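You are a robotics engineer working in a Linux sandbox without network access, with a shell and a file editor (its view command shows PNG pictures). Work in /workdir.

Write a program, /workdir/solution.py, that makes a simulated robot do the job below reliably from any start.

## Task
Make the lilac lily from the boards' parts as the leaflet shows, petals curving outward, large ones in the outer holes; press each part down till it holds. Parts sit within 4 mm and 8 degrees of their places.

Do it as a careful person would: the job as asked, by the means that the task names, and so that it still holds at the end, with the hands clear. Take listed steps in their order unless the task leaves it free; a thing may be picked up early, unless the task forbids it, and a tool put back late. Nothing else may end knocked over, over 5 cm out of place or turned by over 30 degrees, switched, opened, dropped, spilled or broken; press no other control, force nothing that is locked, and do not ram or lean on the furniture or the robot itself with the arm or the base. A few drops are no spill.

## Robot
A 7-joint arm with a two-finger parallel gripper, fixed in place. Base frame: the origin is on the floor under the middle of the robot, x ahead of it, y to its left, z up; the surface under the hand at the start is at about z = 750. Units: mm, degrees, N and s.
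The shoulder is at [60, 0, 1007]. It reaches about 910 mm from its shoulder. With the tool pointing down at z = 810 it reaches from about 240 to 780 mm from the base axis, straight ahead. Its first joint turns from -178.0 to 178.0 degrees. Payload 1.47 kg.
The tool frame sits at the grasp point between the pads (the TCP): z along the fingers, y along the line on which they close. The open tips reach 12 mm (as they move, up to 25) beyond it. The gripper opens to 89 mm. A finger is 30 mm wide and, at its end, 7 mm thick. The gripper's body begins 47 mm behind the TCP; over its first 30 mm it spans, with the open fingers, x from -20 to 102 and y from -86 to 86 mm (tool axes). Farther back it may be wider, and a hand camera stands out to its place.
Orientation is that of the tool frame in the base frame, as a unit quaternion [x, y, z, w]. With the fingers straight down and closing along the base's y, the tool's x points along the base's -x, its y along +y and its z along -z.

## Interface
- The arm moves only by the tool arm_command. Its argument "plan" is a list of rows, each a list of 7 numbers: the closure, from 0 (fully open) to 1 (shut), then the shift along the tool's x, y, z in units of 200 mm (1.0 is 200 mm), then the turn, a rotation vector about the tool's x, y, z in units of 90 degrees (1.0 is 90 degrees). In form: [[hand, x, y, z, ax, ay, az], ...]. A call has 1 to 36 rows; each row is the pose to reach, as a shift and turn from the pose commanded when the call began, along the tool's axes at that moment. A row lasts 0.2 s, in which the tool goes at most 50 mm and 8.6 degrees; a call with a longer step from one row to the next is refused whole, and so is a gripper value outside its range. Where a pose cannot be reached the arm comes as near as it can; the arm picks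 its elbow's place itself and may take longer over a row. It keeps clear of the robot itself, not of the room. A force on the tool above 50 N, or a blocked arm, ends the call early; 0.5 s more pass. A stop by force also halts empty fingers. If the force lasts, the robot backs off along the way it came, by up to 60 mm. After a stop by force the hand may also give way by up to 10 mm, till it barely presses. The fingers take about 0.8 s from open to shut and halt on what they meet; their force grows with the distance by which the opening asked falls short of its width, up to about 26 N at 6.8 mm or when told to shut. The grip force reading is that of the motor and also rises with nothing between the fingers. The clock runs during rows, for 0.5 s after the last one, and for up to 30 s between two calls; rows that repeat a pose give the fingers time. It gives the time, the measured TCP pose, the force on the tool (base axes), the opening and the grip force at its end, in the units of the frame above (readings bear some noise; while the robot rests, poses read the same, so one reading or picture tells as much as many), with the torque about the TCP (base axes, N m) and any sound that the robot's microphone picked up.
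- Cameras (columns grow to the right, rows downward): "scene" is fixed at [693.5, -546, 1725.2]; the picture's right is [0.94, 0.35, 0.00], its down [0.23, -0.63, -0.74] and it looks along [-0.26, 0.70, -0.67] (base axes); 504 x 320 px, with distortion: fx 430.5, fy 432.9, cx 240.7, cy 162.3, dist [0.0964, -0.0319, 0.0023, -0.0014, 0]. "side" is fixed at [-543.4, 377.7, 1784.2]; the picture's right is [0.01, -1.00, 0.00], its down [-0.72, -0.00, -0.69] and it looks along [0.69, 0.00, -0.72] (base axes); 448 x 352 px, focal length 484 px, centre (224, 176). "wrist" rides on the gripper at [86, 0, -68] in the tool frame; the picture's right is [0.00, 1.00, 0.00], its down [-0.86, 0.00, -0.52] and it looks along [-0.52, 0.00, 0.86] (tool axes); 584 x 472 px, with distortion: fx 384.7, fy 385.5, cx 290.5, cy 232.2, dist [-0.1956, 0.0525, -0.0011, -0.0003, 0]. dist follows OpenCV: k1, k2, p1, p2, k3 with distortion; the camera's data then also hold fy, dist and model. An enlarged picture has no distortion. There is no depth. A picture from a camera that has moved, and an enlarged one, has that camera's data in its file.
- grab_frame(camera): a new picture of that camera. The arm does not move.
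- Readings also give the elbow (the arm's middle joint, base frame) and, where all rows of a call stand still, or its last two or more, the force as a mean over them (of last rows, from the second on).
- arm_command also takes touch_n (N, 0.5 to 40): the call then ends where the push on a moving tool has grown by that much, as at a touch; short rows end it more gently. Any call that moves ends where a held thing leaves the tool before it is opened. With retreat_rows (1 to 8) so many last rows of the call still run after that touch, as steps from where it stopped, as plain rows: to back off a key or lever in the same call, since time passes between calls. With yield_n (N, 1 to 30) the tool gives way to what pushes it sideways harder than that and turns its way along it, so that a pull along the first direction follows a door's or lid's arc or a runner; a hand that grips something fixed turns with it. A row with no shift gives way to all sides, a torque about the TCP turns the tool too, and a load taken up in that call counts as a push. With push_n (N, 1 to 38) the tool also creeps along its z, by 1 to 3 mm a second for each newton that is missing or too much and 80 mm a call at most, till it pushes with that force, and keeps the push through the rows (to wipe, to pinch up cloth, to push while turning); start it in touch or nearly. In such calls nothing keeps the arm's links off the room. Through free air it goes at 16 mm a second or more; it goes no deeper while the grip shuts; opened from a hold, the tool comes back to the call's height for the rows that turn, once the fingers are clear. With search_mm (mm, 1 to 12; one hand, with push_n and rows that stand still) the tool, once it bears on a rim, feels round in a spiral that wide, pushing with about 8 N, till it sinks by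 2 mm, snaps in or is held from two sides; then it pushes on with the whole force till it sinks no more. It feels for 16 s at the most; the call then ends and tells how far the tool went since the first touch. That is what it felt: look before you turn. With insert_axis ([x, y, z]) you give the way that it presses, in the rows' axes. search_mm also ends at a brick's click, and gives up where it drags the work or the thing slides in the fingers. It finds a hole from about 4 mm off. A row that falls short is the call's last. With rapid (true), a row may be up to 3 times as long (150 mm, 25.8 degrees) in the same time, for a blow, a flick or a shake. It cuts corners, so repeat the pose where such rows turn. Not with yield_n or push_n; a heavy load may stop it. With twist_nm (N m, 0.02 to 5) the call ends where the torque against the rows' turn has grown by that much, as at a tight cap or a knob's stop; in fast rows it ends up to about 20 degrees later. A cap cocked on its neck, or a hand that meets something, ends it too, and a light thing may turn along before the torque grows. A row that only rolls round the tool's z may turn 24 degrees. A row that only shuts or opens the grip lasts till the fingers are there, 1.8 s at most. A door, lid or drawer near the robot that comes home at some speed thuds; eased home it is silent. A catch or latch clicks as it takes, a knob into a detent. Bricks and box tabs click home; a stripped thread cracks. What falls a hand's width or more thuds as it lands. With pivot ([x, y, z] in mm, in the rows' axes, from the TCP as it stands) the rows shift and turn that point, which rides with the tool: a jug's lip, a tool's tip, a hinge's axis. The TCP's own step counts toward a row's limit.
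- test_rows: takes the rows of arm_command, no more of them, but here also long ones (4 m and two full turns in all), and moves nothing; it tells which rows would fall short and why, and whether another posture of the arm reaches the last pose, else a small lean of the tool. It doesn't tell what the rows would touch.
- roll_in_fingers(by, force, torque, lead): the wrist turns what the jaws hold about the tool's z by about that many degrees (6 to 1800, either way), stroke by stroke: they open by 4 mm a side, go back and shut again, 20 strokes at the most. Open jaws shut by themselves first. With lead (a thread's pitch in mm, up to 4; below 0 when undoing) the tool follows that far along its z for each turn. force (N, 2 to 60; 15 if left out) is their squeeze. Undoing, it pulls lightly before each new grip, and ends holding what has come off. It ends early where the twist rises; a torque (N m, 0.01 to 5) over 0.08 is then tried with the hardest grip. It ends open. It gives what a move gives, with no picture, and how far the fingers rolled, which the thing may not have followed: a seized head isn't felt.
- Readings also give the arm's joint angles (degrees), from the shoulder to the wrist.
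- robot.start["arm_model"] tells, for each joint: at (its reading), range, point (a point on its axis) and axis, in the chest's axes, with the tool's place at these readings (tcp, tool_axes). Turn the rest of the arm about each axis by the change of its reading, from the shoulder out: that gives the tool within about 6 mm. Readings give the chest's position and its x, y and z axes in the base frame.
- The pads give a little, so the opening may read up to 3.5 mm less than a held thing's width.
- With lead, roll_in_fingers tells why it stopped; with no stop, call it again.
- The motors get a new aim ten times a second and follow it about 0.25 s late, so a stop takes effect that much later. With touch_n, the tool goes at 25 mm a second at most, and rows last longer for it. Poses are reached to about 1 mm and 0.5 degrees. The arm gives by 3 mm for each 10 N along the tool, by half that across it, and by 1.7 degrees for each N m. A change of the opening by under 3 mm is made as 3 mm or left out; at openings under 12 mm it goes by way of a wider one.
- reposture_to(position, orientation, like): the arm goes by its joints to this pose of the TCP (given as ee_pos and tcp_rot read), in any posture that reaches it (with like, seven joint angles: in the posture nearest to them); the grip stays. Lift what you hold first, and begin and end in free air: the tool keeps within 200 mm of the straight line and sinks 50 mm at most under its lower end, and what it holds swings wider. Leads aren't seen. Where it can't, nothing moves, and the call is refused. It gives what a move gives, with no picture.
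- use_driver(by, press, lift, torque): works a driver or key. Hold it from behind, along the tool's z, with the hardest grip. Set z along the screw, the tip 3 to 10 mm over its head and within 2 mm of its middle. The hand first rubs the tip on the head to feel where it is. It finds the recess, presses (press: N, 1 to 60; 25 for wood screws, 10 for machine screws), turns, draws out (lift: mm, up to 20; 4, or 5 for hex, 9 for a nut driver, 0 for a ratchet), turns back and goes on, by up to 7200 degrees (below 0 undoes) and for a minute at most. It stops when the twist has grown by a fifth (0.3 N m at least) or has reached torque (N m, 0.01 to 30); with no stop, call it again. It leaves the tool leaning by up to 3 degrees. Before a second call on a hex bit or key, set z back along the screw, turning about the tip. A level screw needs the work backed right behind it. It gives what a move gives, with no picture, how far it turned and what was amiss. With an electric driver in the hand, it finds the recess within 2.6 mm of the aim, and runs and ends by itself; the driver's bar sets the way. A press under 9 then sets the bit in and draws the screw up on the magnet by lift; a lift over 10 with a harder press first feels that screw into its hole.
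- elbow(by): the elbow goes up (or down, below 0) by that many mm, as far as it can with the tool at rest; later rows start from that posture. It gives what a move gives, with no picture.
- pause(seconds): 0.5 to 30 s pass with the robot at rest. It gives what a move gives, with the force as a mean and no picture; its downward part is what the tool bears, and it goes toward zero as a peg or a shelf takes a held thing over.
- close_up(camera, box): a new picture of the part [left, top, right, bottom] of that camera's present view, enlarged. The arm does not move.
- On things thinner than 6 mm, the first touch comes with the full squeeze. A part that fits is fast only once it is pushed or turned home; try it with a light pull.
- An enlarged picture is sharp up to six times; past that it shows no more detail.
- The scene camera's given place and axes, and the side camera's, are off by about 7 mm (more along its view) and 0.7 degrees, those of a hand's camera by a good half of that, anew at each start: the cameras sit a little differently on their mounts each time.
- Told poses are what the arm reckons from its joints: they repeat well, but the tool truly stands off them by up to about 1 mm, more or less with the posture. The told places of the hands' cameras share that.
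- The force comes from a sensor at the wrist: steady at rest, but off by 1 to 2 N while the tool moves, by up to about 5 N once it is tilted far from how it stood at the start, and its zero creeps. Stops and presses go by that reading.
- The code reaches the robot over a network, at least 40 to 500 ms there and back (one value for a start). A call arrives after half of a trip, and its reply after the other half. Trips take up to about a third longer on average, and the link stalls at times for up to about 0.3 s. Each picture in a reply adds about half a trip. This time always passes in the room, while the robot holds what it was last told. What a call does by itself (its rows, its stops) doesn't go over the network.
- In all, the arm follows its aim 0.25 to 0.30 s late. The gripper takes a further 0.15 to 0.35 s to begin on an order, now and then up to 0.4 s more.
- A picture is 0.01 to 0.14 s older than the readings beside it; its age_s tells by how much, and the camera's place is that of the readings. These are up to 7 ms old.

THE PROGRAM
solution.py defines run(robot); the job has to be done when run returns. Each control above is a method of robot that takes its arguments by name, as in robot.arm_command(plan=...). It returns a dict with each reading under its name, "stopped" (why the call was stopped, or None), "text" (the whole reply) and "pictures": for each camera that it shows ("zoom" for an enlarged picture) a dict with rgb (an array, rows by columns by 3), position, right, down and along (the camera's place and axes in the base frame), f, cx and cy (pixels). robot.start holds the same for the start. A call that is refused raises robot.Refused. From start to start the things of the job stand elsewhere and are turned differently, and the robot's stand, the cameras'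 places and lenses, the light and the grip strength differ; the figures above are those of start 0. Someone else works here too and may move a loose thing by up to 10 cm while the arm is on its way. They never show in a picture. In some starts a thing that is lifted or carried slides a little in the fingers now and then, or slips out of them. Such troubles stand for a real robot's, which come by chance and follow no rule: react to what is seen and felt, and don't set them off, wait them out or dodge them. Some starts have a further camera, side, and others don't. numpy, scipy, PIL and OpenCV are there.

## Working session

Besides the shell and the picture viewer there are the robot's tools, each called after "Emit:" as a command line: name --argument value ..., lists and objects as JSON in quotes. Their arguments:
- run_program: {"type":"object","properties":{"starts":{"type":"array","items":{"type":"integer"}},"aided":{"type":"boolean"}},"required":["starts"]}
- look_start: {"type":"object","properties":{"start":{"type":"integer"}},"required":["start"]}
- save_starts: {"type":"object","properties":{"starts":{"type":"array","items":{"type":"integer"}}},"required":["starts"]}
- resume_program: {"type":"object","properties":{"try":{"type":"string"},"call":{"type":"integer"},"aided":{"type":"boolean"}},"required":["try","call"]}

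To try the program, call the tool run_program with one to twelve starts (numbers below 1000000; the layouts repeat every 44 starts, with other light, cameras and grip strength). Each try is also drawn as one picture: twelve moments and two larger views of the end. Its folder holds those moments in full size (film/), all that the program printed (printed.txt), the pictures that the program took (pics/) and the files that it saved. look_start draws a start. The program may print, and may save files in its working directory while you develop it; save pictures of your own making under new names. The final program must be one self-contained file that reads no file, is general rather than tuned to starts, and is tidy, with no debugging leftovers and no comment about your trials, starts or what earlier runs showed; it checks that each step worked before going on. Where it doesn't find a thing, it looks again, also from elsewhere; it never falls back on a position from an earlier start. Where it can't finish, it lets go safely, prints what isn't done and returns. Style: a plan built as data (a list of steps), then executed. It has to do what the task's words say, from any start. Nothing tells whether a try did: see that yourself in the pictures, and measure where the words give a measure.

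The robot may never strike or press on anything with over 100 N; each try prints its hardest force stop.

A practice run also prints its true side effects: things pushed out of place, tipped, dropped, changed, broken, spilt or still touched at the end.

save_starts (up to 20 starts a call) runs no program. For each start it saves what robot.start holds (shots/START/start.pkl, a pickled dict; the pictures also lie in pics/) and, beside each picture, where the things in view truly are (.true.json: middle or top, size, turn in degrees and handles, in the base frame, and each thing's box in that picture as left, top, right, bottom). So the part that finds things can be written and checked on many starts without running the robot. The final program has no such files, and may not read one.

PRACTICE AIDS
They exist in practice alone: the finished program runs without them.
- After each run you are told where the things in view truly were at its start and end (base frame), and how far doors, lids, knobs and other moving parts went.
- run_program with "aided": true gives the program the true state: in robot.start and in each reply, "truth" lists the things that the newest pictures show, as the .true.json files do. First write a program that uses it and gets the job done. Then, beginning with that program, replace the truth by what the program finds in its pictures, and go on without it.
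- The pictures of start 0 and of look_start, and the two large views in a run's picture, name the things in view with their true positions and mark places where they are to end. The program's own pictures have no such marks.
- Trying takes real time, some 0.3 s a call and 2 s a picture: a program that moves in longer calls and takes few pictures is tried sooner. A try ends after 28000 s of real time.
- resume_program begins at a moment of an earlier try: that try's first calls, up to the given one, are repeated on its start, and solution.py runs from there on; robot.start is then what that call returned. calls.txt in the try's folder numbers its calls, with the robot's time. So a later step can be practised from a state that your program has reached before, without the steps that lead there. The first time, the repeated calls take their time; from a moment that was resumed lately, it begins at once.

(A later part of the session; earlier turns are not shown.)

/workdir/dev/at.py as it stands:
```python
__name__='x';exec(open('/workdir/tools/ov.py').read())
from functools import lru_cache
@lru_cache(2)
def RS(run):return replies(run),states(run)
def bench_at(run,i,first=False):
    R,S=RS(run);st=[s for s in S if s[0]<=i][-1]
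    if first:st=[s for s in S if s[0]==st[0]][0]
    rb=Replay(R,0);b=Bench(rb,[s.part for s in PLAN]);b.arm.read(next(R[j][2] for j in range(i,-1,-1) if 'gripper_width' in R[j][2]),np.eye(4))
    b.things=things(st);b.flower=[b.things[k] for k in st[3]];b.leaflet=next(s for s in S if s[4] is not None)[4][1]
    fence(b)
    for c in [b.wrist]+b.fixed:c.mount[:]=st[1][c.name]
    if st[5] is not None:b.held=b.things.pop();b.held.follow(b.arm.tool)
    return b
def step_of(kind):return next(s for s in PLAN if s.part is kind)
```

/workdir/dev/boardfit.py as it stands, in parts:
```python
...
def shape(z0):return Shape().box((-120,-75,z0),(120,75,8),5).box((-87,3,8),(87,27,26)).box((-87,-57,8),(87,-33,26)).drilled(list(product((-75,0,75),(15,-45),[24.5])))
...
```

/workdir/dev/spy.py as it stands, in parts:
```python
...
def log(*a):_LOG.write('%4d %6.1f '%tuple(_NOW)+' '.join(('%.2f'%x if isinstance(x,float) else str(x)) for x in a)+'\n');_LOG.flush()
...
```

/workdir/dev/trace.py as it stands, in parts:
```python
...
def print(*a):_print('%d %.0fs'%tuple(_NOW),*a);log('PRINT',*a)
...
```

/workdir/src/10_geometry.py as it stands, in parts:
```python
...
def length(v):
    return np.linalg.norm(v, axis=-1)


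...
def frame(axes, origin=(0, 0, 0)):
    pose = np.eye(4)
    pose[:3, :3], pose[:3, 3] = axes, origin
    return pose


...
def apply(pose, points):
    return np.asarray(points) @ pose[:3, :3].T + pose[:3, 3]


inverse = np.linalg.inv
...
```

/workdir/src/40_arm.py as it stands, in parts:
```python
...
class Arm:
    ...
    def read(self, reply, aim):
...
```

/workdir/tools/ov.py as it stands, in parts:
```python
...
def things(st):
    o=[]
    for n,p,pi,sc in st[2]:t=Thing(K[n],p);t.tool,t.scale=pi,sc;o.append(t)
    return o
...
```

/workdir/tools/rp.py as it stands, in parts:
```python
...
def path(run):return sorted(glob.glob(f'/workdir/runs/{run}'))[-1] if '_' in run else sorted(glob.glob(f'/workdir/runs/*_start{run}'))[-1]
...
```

View /workdir/view/m.png

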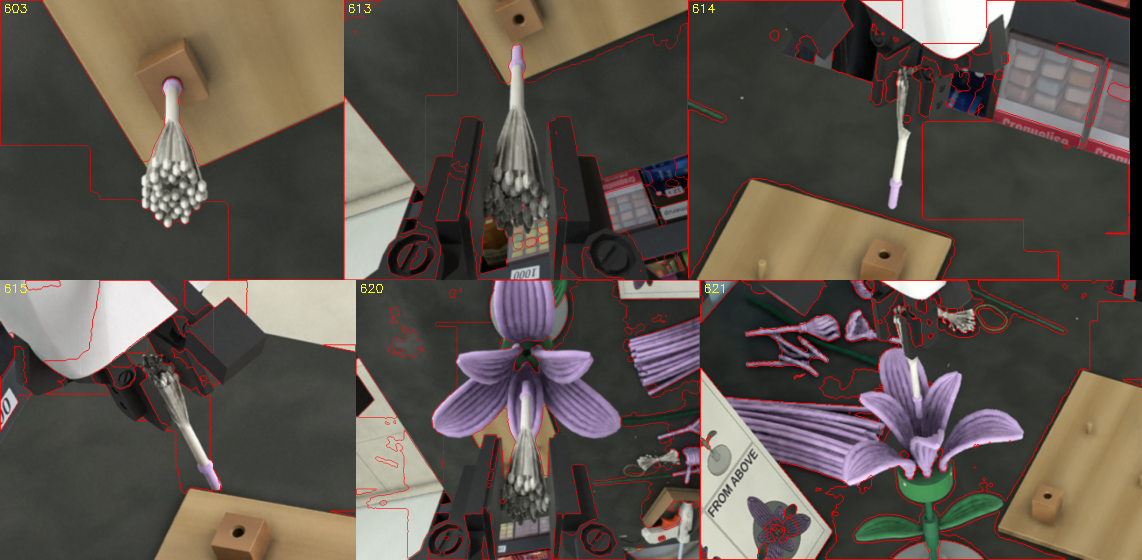

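```bash
cd /workdir && export OMP_NUM_THREADS=1 && (python tools/lg.py 028_start10 391 434 v; python tools/lg.py 028_start7 658 690 v;python tools/lg.py 028_start17 408 434 v; python tools/lg.py 028_start17 484 522 v) | grep -v "swing\|find_again" | cut -c1-150
```

```text
391 r3 [368 362.7 861.9] F [0 0.1 1] w 12.80 27.60
392 r5 [368.1 362.3 909.3] F [-0.2 0.2 1.1] w 12.80 28.50
395 in_hand 0.90 sc 0.47 small@[373.2 348.6 819.1] err[3.4 0.6 0.3] tilt 3/3 yaw 9/10
395 < check_hold [0.1 -2.9 -0.3 -0.4 0.2 -0.2]
399 > line_up calyx [9.1 5.2 20] final=True up [0 0 100] yaw -60
402 in_hand 0.48 sc 0.48 small@[545.7 -23.2 986] err[5.4 -1 -2] tilt 4/1 yaw -76/-75
402 < check_hold [0.4 -1.9 1.9 -0.4 -3.5 -0.2]
402 fit confirm 0.73 [0.5 -0.1 -0.1 0 0 0.3] large@[539.2 -37.4 918.4] err[1.7 0.8 0.5] tilt 2/0 yaw -136/-136
403 r9 {touch_n: 4} [547.5 -20.8 1036.5] F [0.3 -0.3 0.3] w 12.80 27.90
406 in_hand 0.35 sc 0.49 small@[540.2 -23.3 943.9] err[5.5 -0.7 -2] tilt 1/3 yaw -76/-75
406 < check_hold [-0.2 -1.1 1.9 -0.5 -3.9 -0.2]
406 fit confirm 0.71 [0.2 -0.1 -0.1 0 0 0.2] large@[539.3 -37.4 918.4] err[2 0.8 0.4] tilt 2/0 yaw -135/-136
407 r1 {touch_n: 4} [547.7 -20.7 1035.8] F [0.5 -0.4 0.3] w 12.80 28.20
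408 r10 {touch_n: 3} [547.6 -21.2 1023.9] F [0.3 -0.4 1.4] w 12.80 28.10 TOUCH
408 < lower False h 15.5
409 r6 {push_n: 6.3} [548.2 -21.3 1023.5] F [-0.1 -0.2 5.8] w 12.80 28.10
410 r1 [548.1 -21.1 1023.5] F [0.1 -0.7 4.7] w 12.80 27.90
411 r1 [548.1 -21.3 1023.6] F [0.2 -0.4 3.4] w 12.80 28.10
414 in_hand 0.67 sc 0.47 small@[533.7 -25.1 933.5] err[2.6 -0.4 -0.8] tilt 5/4 yaw -75/-74
414 < check_hold [-1.5 -0.5 0.9 -0.5 0.8 -0.2]
414 fit confirm 0.73 [0.3 0.2 -0.1 0 0 0.2] large@[539.7 -37.2 918.3] err[2.4 1.1 0.3] tilt 2/0 yaw -135/-136
415 r3 [547.6 -21.2 1051.6] F [0.3 -0.3 0.3] w 12.80 28.30
415 PRINT small: it did not find the hole
418 > line_up calyx [9.1 5.2 20] final=True up [0 0 100] yaw -60
421 in_hand 0.72 sc 0.47 small@[540.9 -23.4 988.2] err[2.5 -0.6 -0.4] tilt 1/1 yaw -75/-74
421 < check_hold [-1.1 -1 0.5 -0.5 -0.6 -0.2]
421 fit confirm 0.76 [-0.3 -0.1 0.1 0 0 -0.3] large@[539.3 -37.4 918.4] err[1.8 0.8 0.4] tilt 2/0 yaw -135/-136
422 r10 {touch_n: 4} [547.1 -20.9 1034.3] F [0.3 -0.3 0.5] w 12.80 27.70
425 in_hand 0.60 sc 0.46 small@[537.2 -23.2 943.7] err[1.9 -0.3 -0.7] tilt 1/1 yaw -76/-75
425 < check_hold [-1.4 -0.5 0.7 -0.5 0.8 -0.2]
425 fit confirm 0.70 [0.1 -0.1 -0.1 0 0 0.1] large@[539.3 -37.5 918.3] err[2 0.8 0.3] tilt 2/0 yaw -135/-136
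426 r1 {touch_n: 4} [546.6 -21.5 1034] F [0.4 -0.4 -0.3] w 12.80 27.90
427 r10 {touch_n: 3} [547.1 -21.7 1015.4] F [0.2 -0.3 0.3] w 12.80 28.60
427 < lower True h 8.8
430 in_hand 0.67 sc 0.47 small@[538.8 -23.3 924.6] err[1.6 -0.4 -0.4] tilt 0/1 yaw -75/-74
430 < check_hold [-1.3 0.1 0.6 -0.5 1.1 -0.1]
430 fit confirm 0.75 [0 0 0 0 0 0.2] large@[539.3 -37.4 918.2] err[2 0.9 0.3] tilt 2/0 yaw -135/-136
430 < insert [-0.3 0 8.9]
431 r3 {touch_n: 4} [547.4 -22 1009] F [0.8 -1.5 3.7] w 12.80 28.00
431 < lower False h 2.5
432 r6 {push_n: 15.7} [549.1 -22.6 1007.5] F [-0.3 -0.3 14.8] w 12.80 28.40 snap
433 r1 [548.4 -22.2 1007.6] F [1.4 -1 9.4] w 12.80 27.80
434 r1 [548.4 -22.2 1007.5] F [1.2 -0.9 6.2] w 12.80 27.90
658 r5 [328.9 387.4 910.7] F [-0.5 1.1 0.5] w 13.10 28.30
661 in_hand 0.75 sc 0.49 small@[309.1 392.9 819.7] err[-0.3 0.2 1.2] tilt 5/5 yaw -105/-108
661 < check_hold [0.3 -3.3 0.1 -3.1 -0.4 2.1]
665 > line_up calyx [9.1 5.2 20] final=True up [0 0 100] yaw -60
668 in_hand 0.45 sc 0.49 small@[572.1 446.5 982.3] err[-12.6 22.5 -15.3] tilt 6/60 yaw -32/-116
668 < check_hold [1.3 -3.5 6.4 -3.2 -6.3 2]
668 fit confirm 0.77 [-0.2 0 0.1 0 0 -0.1] large@[554.2 442.8 917.5] err[-0.7 -1.5 0.5] tilt 1/0 yaw 28/28
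669 r8 {touch_n: 4} [572.3 449.3 1043.5] F [-0.8 1 1] w 4.50 26.20
672 in_hand 0.30 sc 0.48 small@[568.3 440.5 942.5] err[-12 23.1 -18.9] tilt 3/63 yaw -32/-117
672 < check_hold [1.3 -3.5 6.4 -3.2 -6.3 2]
672 fit confirm 0.79 [0 0.1 0 0 0 0] large@[554.1 442.9 917.5] err[-0.7 -1.5 0.6] tilt 1/0 yaw 28/28
673 r1 {touch_n: 4} [572.2 449.2 1043] F [-1.1 0.8 0.8] w 4.50 25.80
674 r10 {touch_n: 3} [572.1 449.4 1024] F [-0.6 1.2 1] w 4.50 26.50
674 < lower True h 8.7
677 in_hand 0.28 sc 0.48 small@[568.3 441 921.9] err[-12 23.5 -20.5] tilt 3/64 yaw -32/-118
677 < check_hold [1.3 -3.5 6.4 -3.2 -6.3 2]
677 fit confirm 0.78 [0.1 0 0 0 0 -0.1] large@[554.2 442.9 917.5] err[-0.6 -1.5 0.6] tilt 1/0 yaw 28/28
677 < insert [-0.3 0 8.7]
678 r3 {touch_n: 4} [572.6 449.7 1015.4] F [-0.6 0.9 0.8] w 4.50 26.10
678 < lower True h 0.1
679 r6 {push_n: 16.8} [573.3 449.2 996.2] F [-0.8 -0.2 10.2] w 4.50 25.70
680 r1 [573.2 448.9 996.1] F [-0.3 0 7.4] w 4.50 26.30
681 r1 [572.9 448.8 996] F [-0.4 0.1 5.3] w 4.50 26.10
682 r1 [573.1 449 995.9] F [-0.2 -0.3 4.7] w 4.50 25.70
683 r6 {push_n: 24.8} [572.6 450.3 992.4] F [-3.8 -0.1 21.1] w 5.10 26.00
684 r1 [572.9 449.8 991.9] F [-2.5 0.3 15] w 4.80 25.40
685 r1 [573.4 449.5 992] F [-1.8 0.3 10.1] w 4.80 26.50
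686 r1 [573.4 449.4 992.2] F [-1.7 0.2 7.8] w 4.80 26.20
687 r1 [573 449.3 992.7] F [-1.2 0.4 5.6] w 4.80 25.80
688 r8 {touch_n: 5} [572.6 448.9 996.3] F [-1 0.9 0.8] w 4.80 26.00
689 r7 [573 449.5 1063.1] F [-0.6 0.9 0.9] w 4.80 25.70
689 PRINT small: it did not snap in
408 r3 [394.2 187.8 835.3] F [-0.6 0.3 2.3] w 12.90 27.90
409 r3 [393.5 187.6 846.8] F [0.3 0.2 0.6] w 12.90 28.00
410 r5 [394.1 187.5 894.6] F [0.1 0.3 0.2] w 12.90 28.30
413 in_hand 0.71 sc 0.49 small@[396.8 189.4 817.7] err[3.6 0.7 0.1] tilt 5/6 yaw -16/-12
413 < check_hold [0.1 -0.5 1 3.4 -0.8 2.3]
418 > line_up calyx [0 -10 20] final=True up [0 0 100] yaw -180
421 in_hand 0.73 sc 0.49 small@[452.2 -36.3 992.8] err[1.5 -4.1 0.7] tilt 7/2 yaw -46/-41
421 < check_hold [-1 -0.2 -2.5 3.5 5.6 2.1]
421 fit confirm 0.80 [0.4 -0.3 0.2 0 0 -0.1] large@[466.3 -40.1 918.2] err[-1 -1.4 1.5] tilt 0/0 yaw -107/-107
422 r10 {touch_n: 4} [452 -33.9 1017] F [-0.1 0.4 0.4] w 12.90 27.90
425 in_hand 0.68 sc 0.49 small@[459.8 -29.1 944.3] err[0.5 -4.9 0.5] tilt 1/5 yaw -47/-42
425 < check_hold [-0.7 -0.5 -2.7 3.5 4.8 2.2]
425 fit confirm 0.74 [0.3 0.1 -0.1 0 0 0.2] large@[466.7 -40 918.1] err[-0.6 -1.2 1.4] tilt 0/0 yaw -107/-107
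426 r1 {touch_n: 4} [452.1 -33.8 1017.2] F [-0.2 0.2 0.9] w 12.90 27.90
427 r10 {touch_n: 3} [452.6 -34.2 1008.6] F [-0.1 0.7 2] w 12.90 28.10 TOUCH
427 < lower False h 19.1
428 r6 {push_n: 6.9} [453 -34.2 1008.2] F [-0.5 0.5 5.7] w 12.90 27.70
429 r1 [452.3 -34.2 1008.3] F [0.1 0.6 4.3] w 12.90 27.60
432 in_hand 0.64 sc 0.49 small@[459.6 -30.2 935.4] err[0.6 -4.8 0.5] tilt 1/5 yaw -47/-42
432 < check_hold [-0.3 -0.8 -2.8 3.5 4.7 2.2]
432 fit confirm 0.68 [0.2 0.3 -0.1 0 0 0.1] large@[466.9 -39.6 918.1] err[-0.3 -1.8 1.3] tilt 0/0 yaw -107/-107
433 r3 [452 -33.3 1034.7] F [-0.1 0.6 0.5] w 12.90 28.10
433 PRINT small: it did not find the hole
486 in_hand 0.78 sc 0.48 small@[449.6 -266.7 829.5] err[-0.1 -3.2 1.1] tilt 5/3 yaw -65/-63
486 < check_hold [0.1 -2.2 0.5 0.3 1.4 3.6]
490 > line_up calyx [0 -10 20] final=True up [0 0 100] yaw -180
493 in_hand 0.73 sc 0.47 small@[455.8 -30.6 990.2] err[-1 -4.4 1.4] tilt 3/1 yaw -46/-44
493 < check_hold [-0.3 -2.3 -0.4 0.4 3.9 3.6]
493 fit confirm 0.82 [-0.4 -0.1 0.1 0 0 -0.3] large@[466.4 -39.9 918.2] err[-0.9 -1.2 1.4] tilt 0/0 yaw -107/-107
494 r10 {touch_n: 4} [458.3 -26.2 1033.7] F [0 0.4 0.5] w 12.90 27.90
497 in_hand 0.73 sc 0.48 small@[458.3 -28.4 944.1] err[-1 -4.9 1.3] tilt 1/3 yaw -47/-45
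497 < check_hold [0.1 -2.4 -0.6 0.3 3.1 3.6]
497 fit confirm 0.80 [0 -0.4 0.2 0 0 -0.1] large@[466.4 -40.3 918.3] err[-0.9 -1.7 1.6] tilt 0/0 yaw -107/-107
498 r1 {touch_n: 4} [458.4 -25.8 1033.8] F [0.2 0.1 0.8] w 12.90 28.10
499 r10 {touch_n: 3} [459.2 -25.9 1026] F [0.4 0.3 2] w 12.90 27.40 TOUCH
499 < lower False h 19.6
500 r6 {push_n: 6.8} [459.2 -26.1 1025.6] F [-0.4 0.2 6.9] w 12.90 28.30
501 r1 [458.9 -26 1025.7] F [0 0.3 4.1] w 12.90 27.60
504 in_hand 0.68 sc 0.48 small@[459.1 -29.1 935.7] err[-0.2 -4.3 0.8] tilt 0/3 yaw -47/-45
504 < check_hold [0.4 -2.7 -0.2 0.3 2.9 3.6]
504 fit confirm 0.77 [0.1 0 0.1 0 0 -0.1] large@[466.5 -40.4 918.4] err[-0.8 -1.9 1.7] tilt 0/0 yaw -107/-107
505 r3 [458.4 -26.2 1052.9] F [0.4 0.5 0.5] w 12.90 27.60
505 PRINT small: it did not find the hole
508 > line_up calyx [0 -10 20] final=True up [0 0 100] yaw -180
511 in_hand 0.75 sc 0.47 small@[458.3 -29.9 989.9] err[-0.6 -4.9 1.8] tilt 1/3 yaw -47/-45
511 < check_hold [0 -3 -0.8 0.4 3.4 3.6]
511 fit confirm 0.78 [-0.2 0.3 0 0 0 -0.2] large@[466.3 -40.1 918.5] err[-1.1 -1.7 1.7] tilt 0/0 yaw -107/-107
512 r10 {touch_n: 4} [458.3 -25.7 1033.7] F [-0.2 0.4 0.7] w 12.90 27.30
515 in_hand 0.76 sc 0.47 small@[458.7 -28.6 944.1] err[-0.5 -5.1 1.2] tilt 1/3 yaw -47/-45
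515 < check_hold [0.3 -3.2 -0.6 0.4 3.1 3.6]
515 fit confirm 0.75 [0 -0.5 0.1 0 0 0.2] large@[466.3 -40.6 918.5] err[-1.1 -2.1 1.8] tilt 0/0 yaw -107/-107
516 r1 {touch_n: 4} [458.3 -25.8 1033.9] F [0.1 0.1 0.4] w 12.90 27.70
517 r10 {touch_n: 3} [458.9 -25.9 1026] F [0.1 0.6 1.5] w 12.90 28.10 TOUCH
517 < lower False h 19.4
518 r6 {push_n: 6.4, search_mm: 4} [457.1 -26.1 1009] F [0.3 -0.2 -0.6] w 12.90 27.90 snap stopped in row 6: it sank and bears again, or is held from 
521 in_hand 0.56 sc 0.47 small@[456.3 -31.5 919.3] err[-0.3 -4.7 2] tilt 1/2 yaw -47/-45
521 < check_hold [0.3 -3 -0.4 0.3 3 3.6]
521 fit confirm 0.79 [-0.2 0.2 0 0 0 0] large@[466.2 -40.4 918.6] err[-0.2 -1.8 0.8] tilt 0/0 yaw -107/-107
521 < insert [-2 -2.2 2.3]
522 r1 {touch_n: 4} [457.6 -26.3 1008.9] F [-0.6 0.4 3.2] w 12.90 28.00
522 < lower False h 2.1
```

```bash
cd /workdir && export OMP_NUM_THREADS=1 && python tools/ov.py 3 0.85 028_start17:484-486,495-497 028_start10:400-402; grep -a "take_stock" runs/028_*/log.txt | cut -c1-250
```

```text
runs/028_start10/log.txt:  26   30.9 < take_stock [array([ 2. ,  0.3,  5.9, -0.1,  0.1,  0. ]), array([ 0.8, -3. ,  2.3,  0.1,  0.2, -0.2]), array([ 4.6,  6.3, -5.6, -0.1,  0.4,  0.2])]
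runs/028_start17/log.txt:  26   27.3 < take_stock [array([-0.5, -2.5,  2. , -0.1,  0.4,  0.1]), array([-5.9,  0. , -8.1,  0.2,  0.4, -0.1]), array([-5.8,  1.6, -1.3,  0.5,  0.5, -0. ])]
runs/028_start24/log.txt:  26   35.8 < take_stock [array([ 1.7,  1.1, -5. , -0.3,  0.1,  0.4]), array([-4. ,  1.1, -5.9, -0.3,  0.2, -0.1]), array([ 0.8, -4. ,  0.8, -0.4,  0.3,  0.2])]
runs/028_start7/log.txt:  26   30.1 < take_stock [array([-3. , -3.2, -6.9, -0.2, -0.3, -0.2]), array([ 6.3, -1.4,  0.3, -0.7, -0.1,  0.7]), array([ 2.3, -2.8,  0.3, -0.2,  0.5, -0.2])]
```

View /workdir/view/m.png

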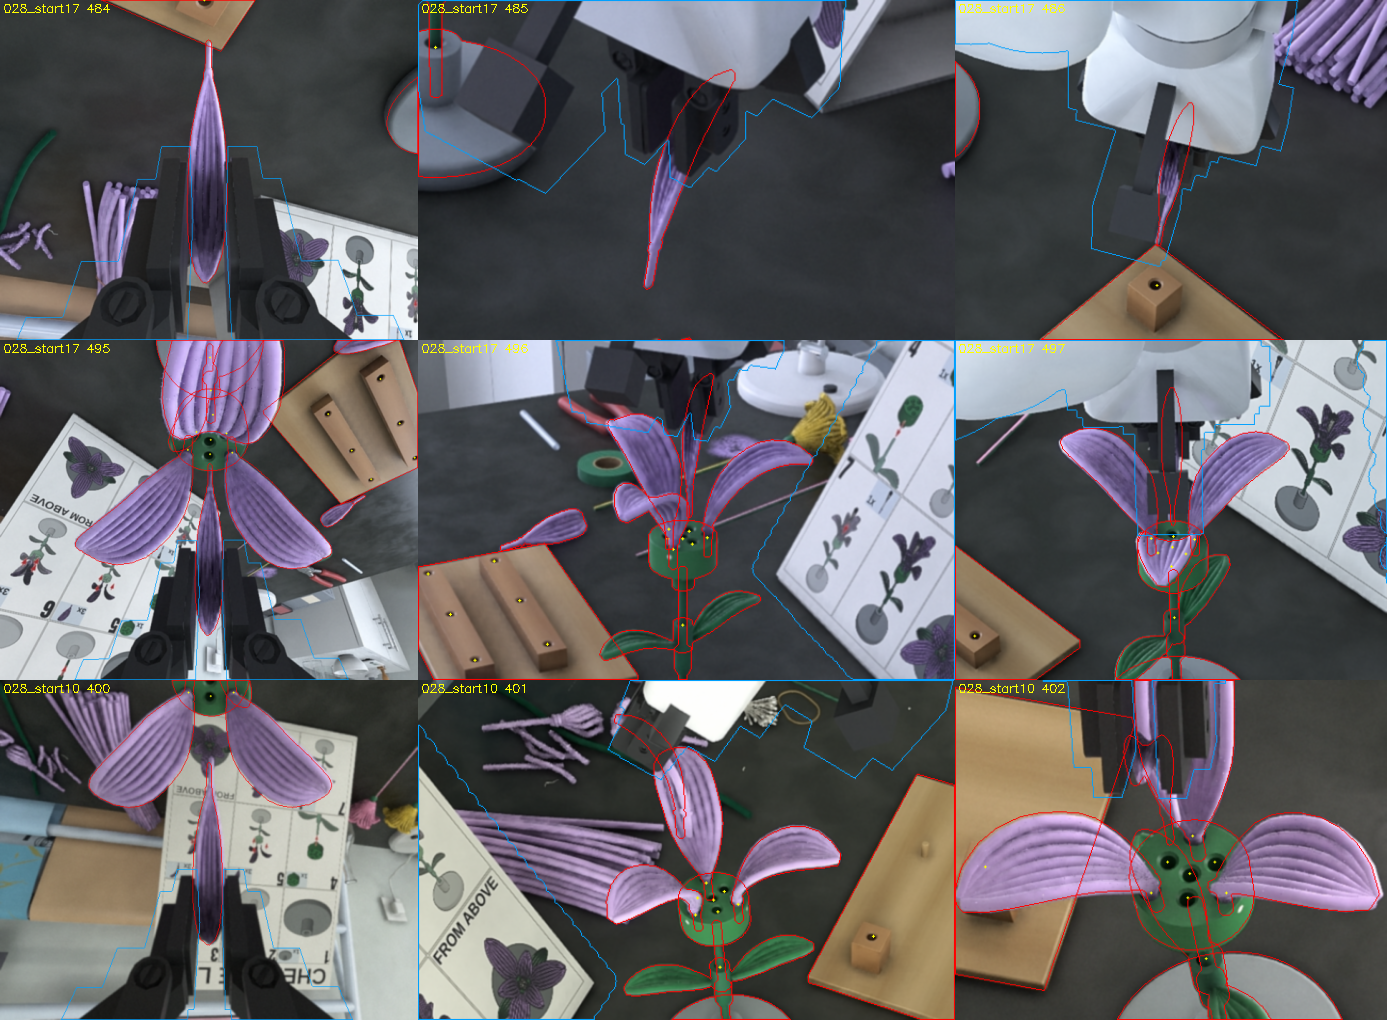

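```bash
cd /workdir && export OMP_NUM_THREADS=1 && cat > dev/holds.py <<'EOF'
# collects in-hand checks: [(run,[(call,state index,...)])] grouped by grip
exec(open('/workdir/dev/at.py').read())
NAME={'stem':'taped lily','leaf pair':'leaf pair','calyx':'calyx','large petal':'large lily','small petal':'small lily','stamen bunch':'lily stamen'}
def mid(th):c=th.kind.shape.corners;return apply(th.pose,(c.min(0)+c.max(0))/2)
def holds(run):
    R,S=RS(run);L=open(path(run)+'/log.txt').read().split('\n');out=[]
    for l in L:
        if '< choose_pick' in l:out.append([])
        if '< check_hold' in l:out[-1].append(int(l.split()[0]))
    return [o for o in out if o]
def truth(R,i,th):
    T=[t for j in (i,i-1,i-2) for t in R[j][2].get('truth',[]) if NAME[th.kind.name] in t['name']]
    return min(T,key=lambda t:length(mid(th)-t['centre'])) if T else None
def tool_at(R,i):
    r=next(R[j][2] for j in range(i,-1,-1) if 'gripper_width' in R[j][2]);return frame(Rotation.from_quat(r['tcp_rot']).as_matrix(),r['ee_pos']),r['gripper_width']
if len(sys.argv)>1 and sys.argv[1][0]=='0':
  for run in sys.argv[1:]:
    R,S=RS(run)
    for h in holds(run):
        o=[]
        for i in h[:3]:
            st=[s for s in S if s[0]==i][0];th=things(st)[-1];t=truth(R,i,th);tool,w=tool_at(R,i)
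            if t is None:break
            o.append((apply(inverse(tool),t['centre']),apply(inverse(tool),mid(th)),w,tool))
        if len(o)==3:print(run[2:],h[0],th.kind.name[:5],'w %.0f'%o[0][2],'true slip',o[1][0]-o[0][0],o[2][0]-o[0][0],'fit slip',o[2][1]-o[0][1],'down',-o[0][3][2,:3])
EOF
python dev/holds.py 028_start10 028_start17 028_start24 028_start7 | sed 's/_start/:/; s/  */ /g'
```

```text
8:10 40 stem w 6 true slip [-0.2 0.2 -0.7] [-0.2 -0.3 -1. ] fit slip [-0.7 0. -0.5] down [-0. 0. 1.]
8:10 77 leaf w 12 true slip [ 0.1 1.6 -0.3] [ 0.7 1.7 -1. ] fit slip [-0. 1.3 -1.9] down [ 0. -0. 1.]
8:10 110 calyx w 46 true slip [ 0.7 -0.9 -0. ] [ 0.4 -0.7 -1.1] fit slip [-0.5 1.2 0.1] down [-0.6 -0. 0.8]
8:10 149 large w 17 true slip [0.2 0.8 0.4] [-0. -0.5 0.9] fit slip [0.3 0.3 0.4] down [-0.1 0.3 0.9]
8:10 181 large w 18 true slip [ 0.9 -1.1 -0.6] [ 0.3 -0.3 -0.3] fit slip [ 3.5 0.7 -0.3] down [-0. 0. 1.]
8:10 218 large w 6 true slip [-0.6 -0.5 -0.1] [-0.4 0.2 0.2] fit slip [-1.7 0.6 3.5] down [-0.6 -0. 0.8]
8:10 252 large w 18 true slip [ 0. -0.8 0.1] [ 0.5 -0. -0.8] fit slip [ 0.2 -0.5 0.3] down [-0.1 0. 1. ]
8:10 288 large w 5 true slip [-0.1 0.5 1.4] [-0.8 0.9 1.4] fit slip [ 0.8 -0.3 0.1] down [-0.5 -0. 0.9]
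8:10 321 large w 18 true slip [0.8 0.3 0.6] [ 0.9 -0.3 0.2] fit slip [-4.2 1.7 1.4] down [-0.1 -0. 1. ]
8:10 359 small w 5 true slip [-0. -0.3 -0.5] [-0.3 0.3 -0.4] fit slip [ 0.5 0. -1.9] down [-0.4 -0. 0.9]
8:10 395 small w 13 true slip [ 0.4 -0.1 -1.2] [-0.1 0.3 -0.9] fit slip [-3.6 1.8 3.3] down [0.5 0. 0.9]
8:10 456 small w 4 true slip [ 0.9 -0.4 -0.3] [ 1. -0.1 -0.3] fit slip [-1.2 1. 1.7] down [-0.5 0. 0.9]
8:10 490 small w 13 true slip [ 0.3 0.3 -0.1] [-0.7 -0.5 0.1] fit slip [ 0.1 -0.3 -0.7] down [0.4 0. 0.9]
8:10 532 small w 4 true slip [-0.4 0.6 -0.6] [-0.2 0.7 -0.7] fit slip [-0.7 -0.6 -1.9] down [ 0.3 -0. 0.9]
8:10 566 small w 13 true slip [ 0.1 0.2 -0.5] [ 0. -0.4 -0.8] fit slip [ 1.4 -0.8 -0. ] down [0.2 0. 1. ]
8:10 615 stame w 21 true slip [ 0.2 0.5 -0.3] [ 0.4 -0.1 0.2] fit slip [ 1.4 -0.3 -2.8] down [-0. 0. 1.]
8:10 707 stame w 21 true slip [ 0.2 -0.8 0.7] [-0.3 -0.6 0.4] fit slip [-3.2 0.7 20.8] down [-0. -0. 1.]
8:10 843 stame w 21 true slip [ 0.2 -0.7 -0.6] [10.2 -2.9 -2.7] fit slip [13.7 -0.1 -5.8] down [-0. -0. 1.]
8:10 949 stame w 21 true slip [ 0.2 0.1 -0.7] [ 1. 0.5 -0.5] fit slip [-15.7 -0. -3.5] down [ 0. -0. 1.]
8:17 40 stem w 6 true slip [-0. 0.8 0.1] [0.4 0.4 0.2] fit slip [-0.2 -0.2 0.4] down [-0. -0. 1.]
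8:17 75 leaf w 13 true slip [ 0.6 0.6 -0.4] [ 0.7 -0.7 0.5] fit slip [-0.8 -0.8 -0.5] down [ 0. -0. 1.]
8:17 108 calyx w 46 true slip [0.1 0.5 0.1] [-0.3 0.8 0. ] fit slip [ 0.6 -0.1 -1. ] down [-0. 0. 1.]
8:17 156 large w 17 true slip [ 1.4 -0.6 1. ] [ 0.4 -1.2 0.6] fit slip [0.4 1. 0.8] down [-0.1 -0. 1. ]
8:17 192 large w 5 true slip [-1.2 0.7 -0.2] [-1.1 0.6 -0.2] fit slip [-0.8 -1.1 -0.9] down [-0.5 0. 0.9]
8:17 236 large w 18 true slip [ 0.3 -0.6 0.4] [ 0.4 -0.2 0.4] fit slip [ 1.2 -0.7 -0.9] down [-0.1 0. 1. ]
8:17 295 large w 5 true slip [ 0.1 0.5 -0.7] [-0.8 -0. -0.6] fit slip [-1. 0.1 1.7] down [-0.4 0. 0.9]
8:17 339 large w 18 true slip [0.4 0.5 0.8] [ 1.2 -0.6 0.2] fit slip [ 0.1 -0.1 0.3] down [-0.1 -0.1 1. ]
8:17 375 small w 4 true slip [-0.6 0.1 0.1] [ 0.2 -0.4 0. ] fit slip [-0.6 -0.8 -0.3] down [-0.4 -0. 0.9]
8:17 413 small w 13 true slip [ 0.5 0.9 -1. ] [-0.7 0.4 -0.5] fit slip [ 3.1 0. -3.3] down [ 0.4 -0. 0.9]
8:17 486 small w 13 true slip [-0.4 -0.6 -0. ] [-0.9 -0.2 -0.1] fit slip [ 1.4 -0.2 -1.1] down [ 0.2 -0. 1. ]
8:17 574 small w 5 true slip [ 0.4 -0.4 -0.3] [ 0.6 -0. -0.2] fit slip [-0.8 0.2 0.9] down [-0.6 0. 0.8]
8:17 611 small w 13 true slip [ 0.7 -0.4 -1.4] [-0. -0.8 -1.7] fit slip [ 1.2 -0.6 -1.7] down [ 0.1 -0. 1. ]
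8:24 40 stem w 6 true slip [0.7 1.5 1.2] [-0.1 -0.2 0.5] fit slip [0.1 0.4 0.4] down [-0. 0. 1.]
8:24 76 leaf w 12 true slip [-0.4 0.3 0. ] [-0.1 -0.3 -0.1] fit slip [ 0.1 -0.2 -0.2] down [-0. -0. 1.]
8:24 109 calyx w 46 true slip [ 1. -1.1 -0.1] [0.5 0.1 0.3] fit slip [-0.2 0.1 0. ] down [-0. 0. 1.]
8:24 145 large w 17 true slip [ 0.3 0.5 -0.5] [-0.1 0. -0.4] fit slip [-0.5 0.1 -0.8] down [-0. -0. 1.]
8:24 182 large w 17 true slip [ 0.4 -0.1 1.3] [ 1. -0.2 1.4] fit slip [-0.1 1.4 0.5] down [-0.1 -0. 1. ]
8:24 219 large w 5 true slip [-0.6 -0.8 0.1] [-0.5 -0.5 -0.3] fit slip [-0.8 -0.9 -0.9] down [-0.5 -0. 0.9]
8:24 253 large w 17 true slip [ 0.7 -0.6 -0. ] [-0.1 -0.7 0.6] fit slip [ 0.8 -1.3 -0.8] down [-0.1 -0. 1. ]
8:24 303 small w 4 true slip [-0.4 -0.7 0.4] [-0.6 0. 0.9] fit slip [-1.5 -0.1 0.5] down [-0.6 0. 0.8]
8:24 337 small w 13 true slip [-0.4 0.1 0.4] [-0.2 -0.1 0.1] fit slip [-0.1 -0.5 -0.3] down [ 0.4 -0. 0.9]
8:24 416 small w 4 true slip [-0.5 -0.7 -0.2] [-0.2 -0.3 -0.4] fit slip [-0.3 0.4 0.4] down [ 0. -0. 1.]
8:24 489 small w 4 true slip [-0.6 -0.3 -0.2] [-0. -0.6 -0.4] fit slip [ 0.6 -0.7 -1.4] down [0.1 0. 1. ]
8:24 524 small w 13 true slip [-0.9 -0. 0.3] [-0.9 -0.4 -0.3] fit slip [-0.9 -0.6 0.4] down [ 0.5 -0. 0.9]
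8:7 40 stem w 6 true slip [-0.3 -0.8 0.2] [-0.1 -0. -0.3] fit slip [ 0.2 -0.3 -1. ] down [-0. 0. 1.]
8:7 316 leaf w 12 true slip [-0.3 0.7 -0.3] [ 0.1 -0.1 -0.2] fit slip [-0.2 0.4 -0.7] down [-0.3 -0. 1. ]
8:7 349 calyx w 46 true slip [-0.7 0.6 -0.7] [ 0. -0.1 -1.3] fit slip [-0.1 0.4 -0.2] down [0.3 0. 1. ]
8:7 389 large w 5 true slip [-0.1 0. 0.3] [-0.2 -0.5 0. ] fit slip [ 0.6 0.4 -0.9] down [-0.6 -0. 0.8]
8:7 423 large w 17 true slip [ 0.1 -0.7 0.6] [-0.3 -0.5 0.4] fit slip [ 0. -0.8 -0.2] down [-0.1 -0. 1. ]
8:7 460 large w 5 true slip [ 0.1 0.1 -1.1] [ 0.6 -0.2 -0.9] fit slip [-0.1 0.8 -0.5] down [-0.5 -0. 0.9]
8:7 494 large w 17 true slip [ 0.4 0.2 -0.4] [ 0.6 0.9 -0.5] fit slip [ 0.9 -0.6 -0.7] down [ 0.2 -0. 1. ]
8:7 540 large w 4 true slip [ 0.7 -0.7 0.4] [ 0.2 -0.3 0.2] fit slip [ 1.1 0.1 -0.2] down [-0.4 -0. 0.9]
8:7 588 large w 17 true slip [-1. 0.1 0.2] [-0.7 -0.1 -0.5] fit slip [-0.4 1.1 0.1] down [ 0.2 -0. 1. ]
8:7 628 small w 4 true slip [-0.4 0.2 0.2] [0.3 0.7 0.5] fit slip [-0.2 -0.2 -1.7] down [-0.5 -0. 0.9]
8:7 661 small w 13 true slip [ 5. -23. -11.6] [ 5.6 -23. -12.4] fit slip [-3.9 -0.2 6.9] down [0.2 0. 1. ]
8:7 783 small w 4 true slip [0. 0.6 0.9] [0.4 0. 0.1] fit slip [-1.1 -0.7 0.4] down [-0.5 -0. 0.9]
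8:7 817 small w 13 true slip [-0.6 -1.3 -0.5] [-0.9 -0.7 0.1] fit slip [-0.8 -0.7 -1. ] down [ 0.4 -0. 0.9]
8:7 895 small w 4 true slip [ 3.2 -0.1 3.3] [3.2 0.2 2.9] fit slip [ 1.5 -0.3 2.1] down [ 0.5 -0. 0.8]
8:7 931 small w 13 true slip [-0.2 -0.8 0.4] [-0.4 -1. 0.3] fit slip [-0.4 0.4 0.9] down [-0.1 -0.1 1. ]
8:7 998 small w 4 true slip [ 0.4 -0.4 -0.8] [-0.2 -0.1 0. ] fit slip [-0.3 0.2 -0.6] down [-0.5 -0. 0.8]
8:7 1032 small w 13 true slip [ 2.1 -0.7 0.3] [1. 0.1 0.3] fit slip [ 0.7 -2. 1. ] down [-0.1 -0. 1. ]
```

Emit:
save_starts --starts '[4400,8801,13202,17603,44004,88005,132006,440007,880008,53,98,143,188,233,278,323,368,413,458,503]'

```text
shots/4400: start.pkl, pics/000_scene.true.json, pics/000_wrist.true.json, pics/000_side.true.json
shots/8801: start.pkl, pics/000_scene.true.json, pics/000_wrist.true.json, pics/000_side.true.json
shots/13202: start.pkl, pics/000_scene.true.json, pics/000_wrist.true.json, pics/000_side.true.json
shots/17603: start.pkl, pics/000_scene.true.json, pics/000_wrist.true.json, pics/000_side.true.json
shots/44004: start.pkl, pics/000_scene.true.json, pics/000_wrist.true.json, pics/000_side.true.json
shots/88005: start.pkl, pics/000_scene.true.json, pics/000_wrist.true.json, pics/000_side.true.json
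shots/132006: start.pkl, pics/000_scene.true.json, pics/000_wrist.true.json, pics/000_side.true.json
shots/440007: start.pkl, pics/000_scene.true.json, pics/000_wrist.true.json, pics/000_side.true.json
shots/880008: start.pkl, pics/000_scene.true.json, pics/000_wrist.true.json, pics/000_side.true.json
shots/53: start.pkl, pics/000_scene.true.json, pics/000_wrist.true.json, pics/000_side.true.json
shots/98: start.pkl, pics/000_scene.true.json, pics/000_wrist.true.json, pics/000_side.true.json
shots/143: start.pkl, pics/000_scene.true.json, pics/000_wrist.true.json, pics/000_side.true.json
shots/188: start.pkl, pics/000_scene.true.json, pics/000_wrist.true.json, pics/000_side.true.json
shots/233: start.pkl, pics/000_scene.true.json, pics/000_wrist.true.json, pics/000_side.true.json
shots/278: start.pkl, pics/000_scene.true.json, pics/000_wrist.true.json, pics/000_side.true.json
shots/323: start.pkl, pics/000_scene.true.json, pics/000_wrist.true.json, pics/000_side.true.json
shots/368: start.pkl, pics/000_scene.true.json, pics/000_wrist.true.json, pics/000_side.true.json
shots/413: start.pkl, pics/000_scene.true.json, pics/000_wrist.true.json, pics/000_side.true.json
shots/458: start.pkl, pics/000_scene.true.json, pics/000_wrist.true.json, pics/000_side.true.json
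shots/503: start.pkl, pics/000_scene.true.json, pics/000_wrist.true.json, pics/000_side.true.json
```

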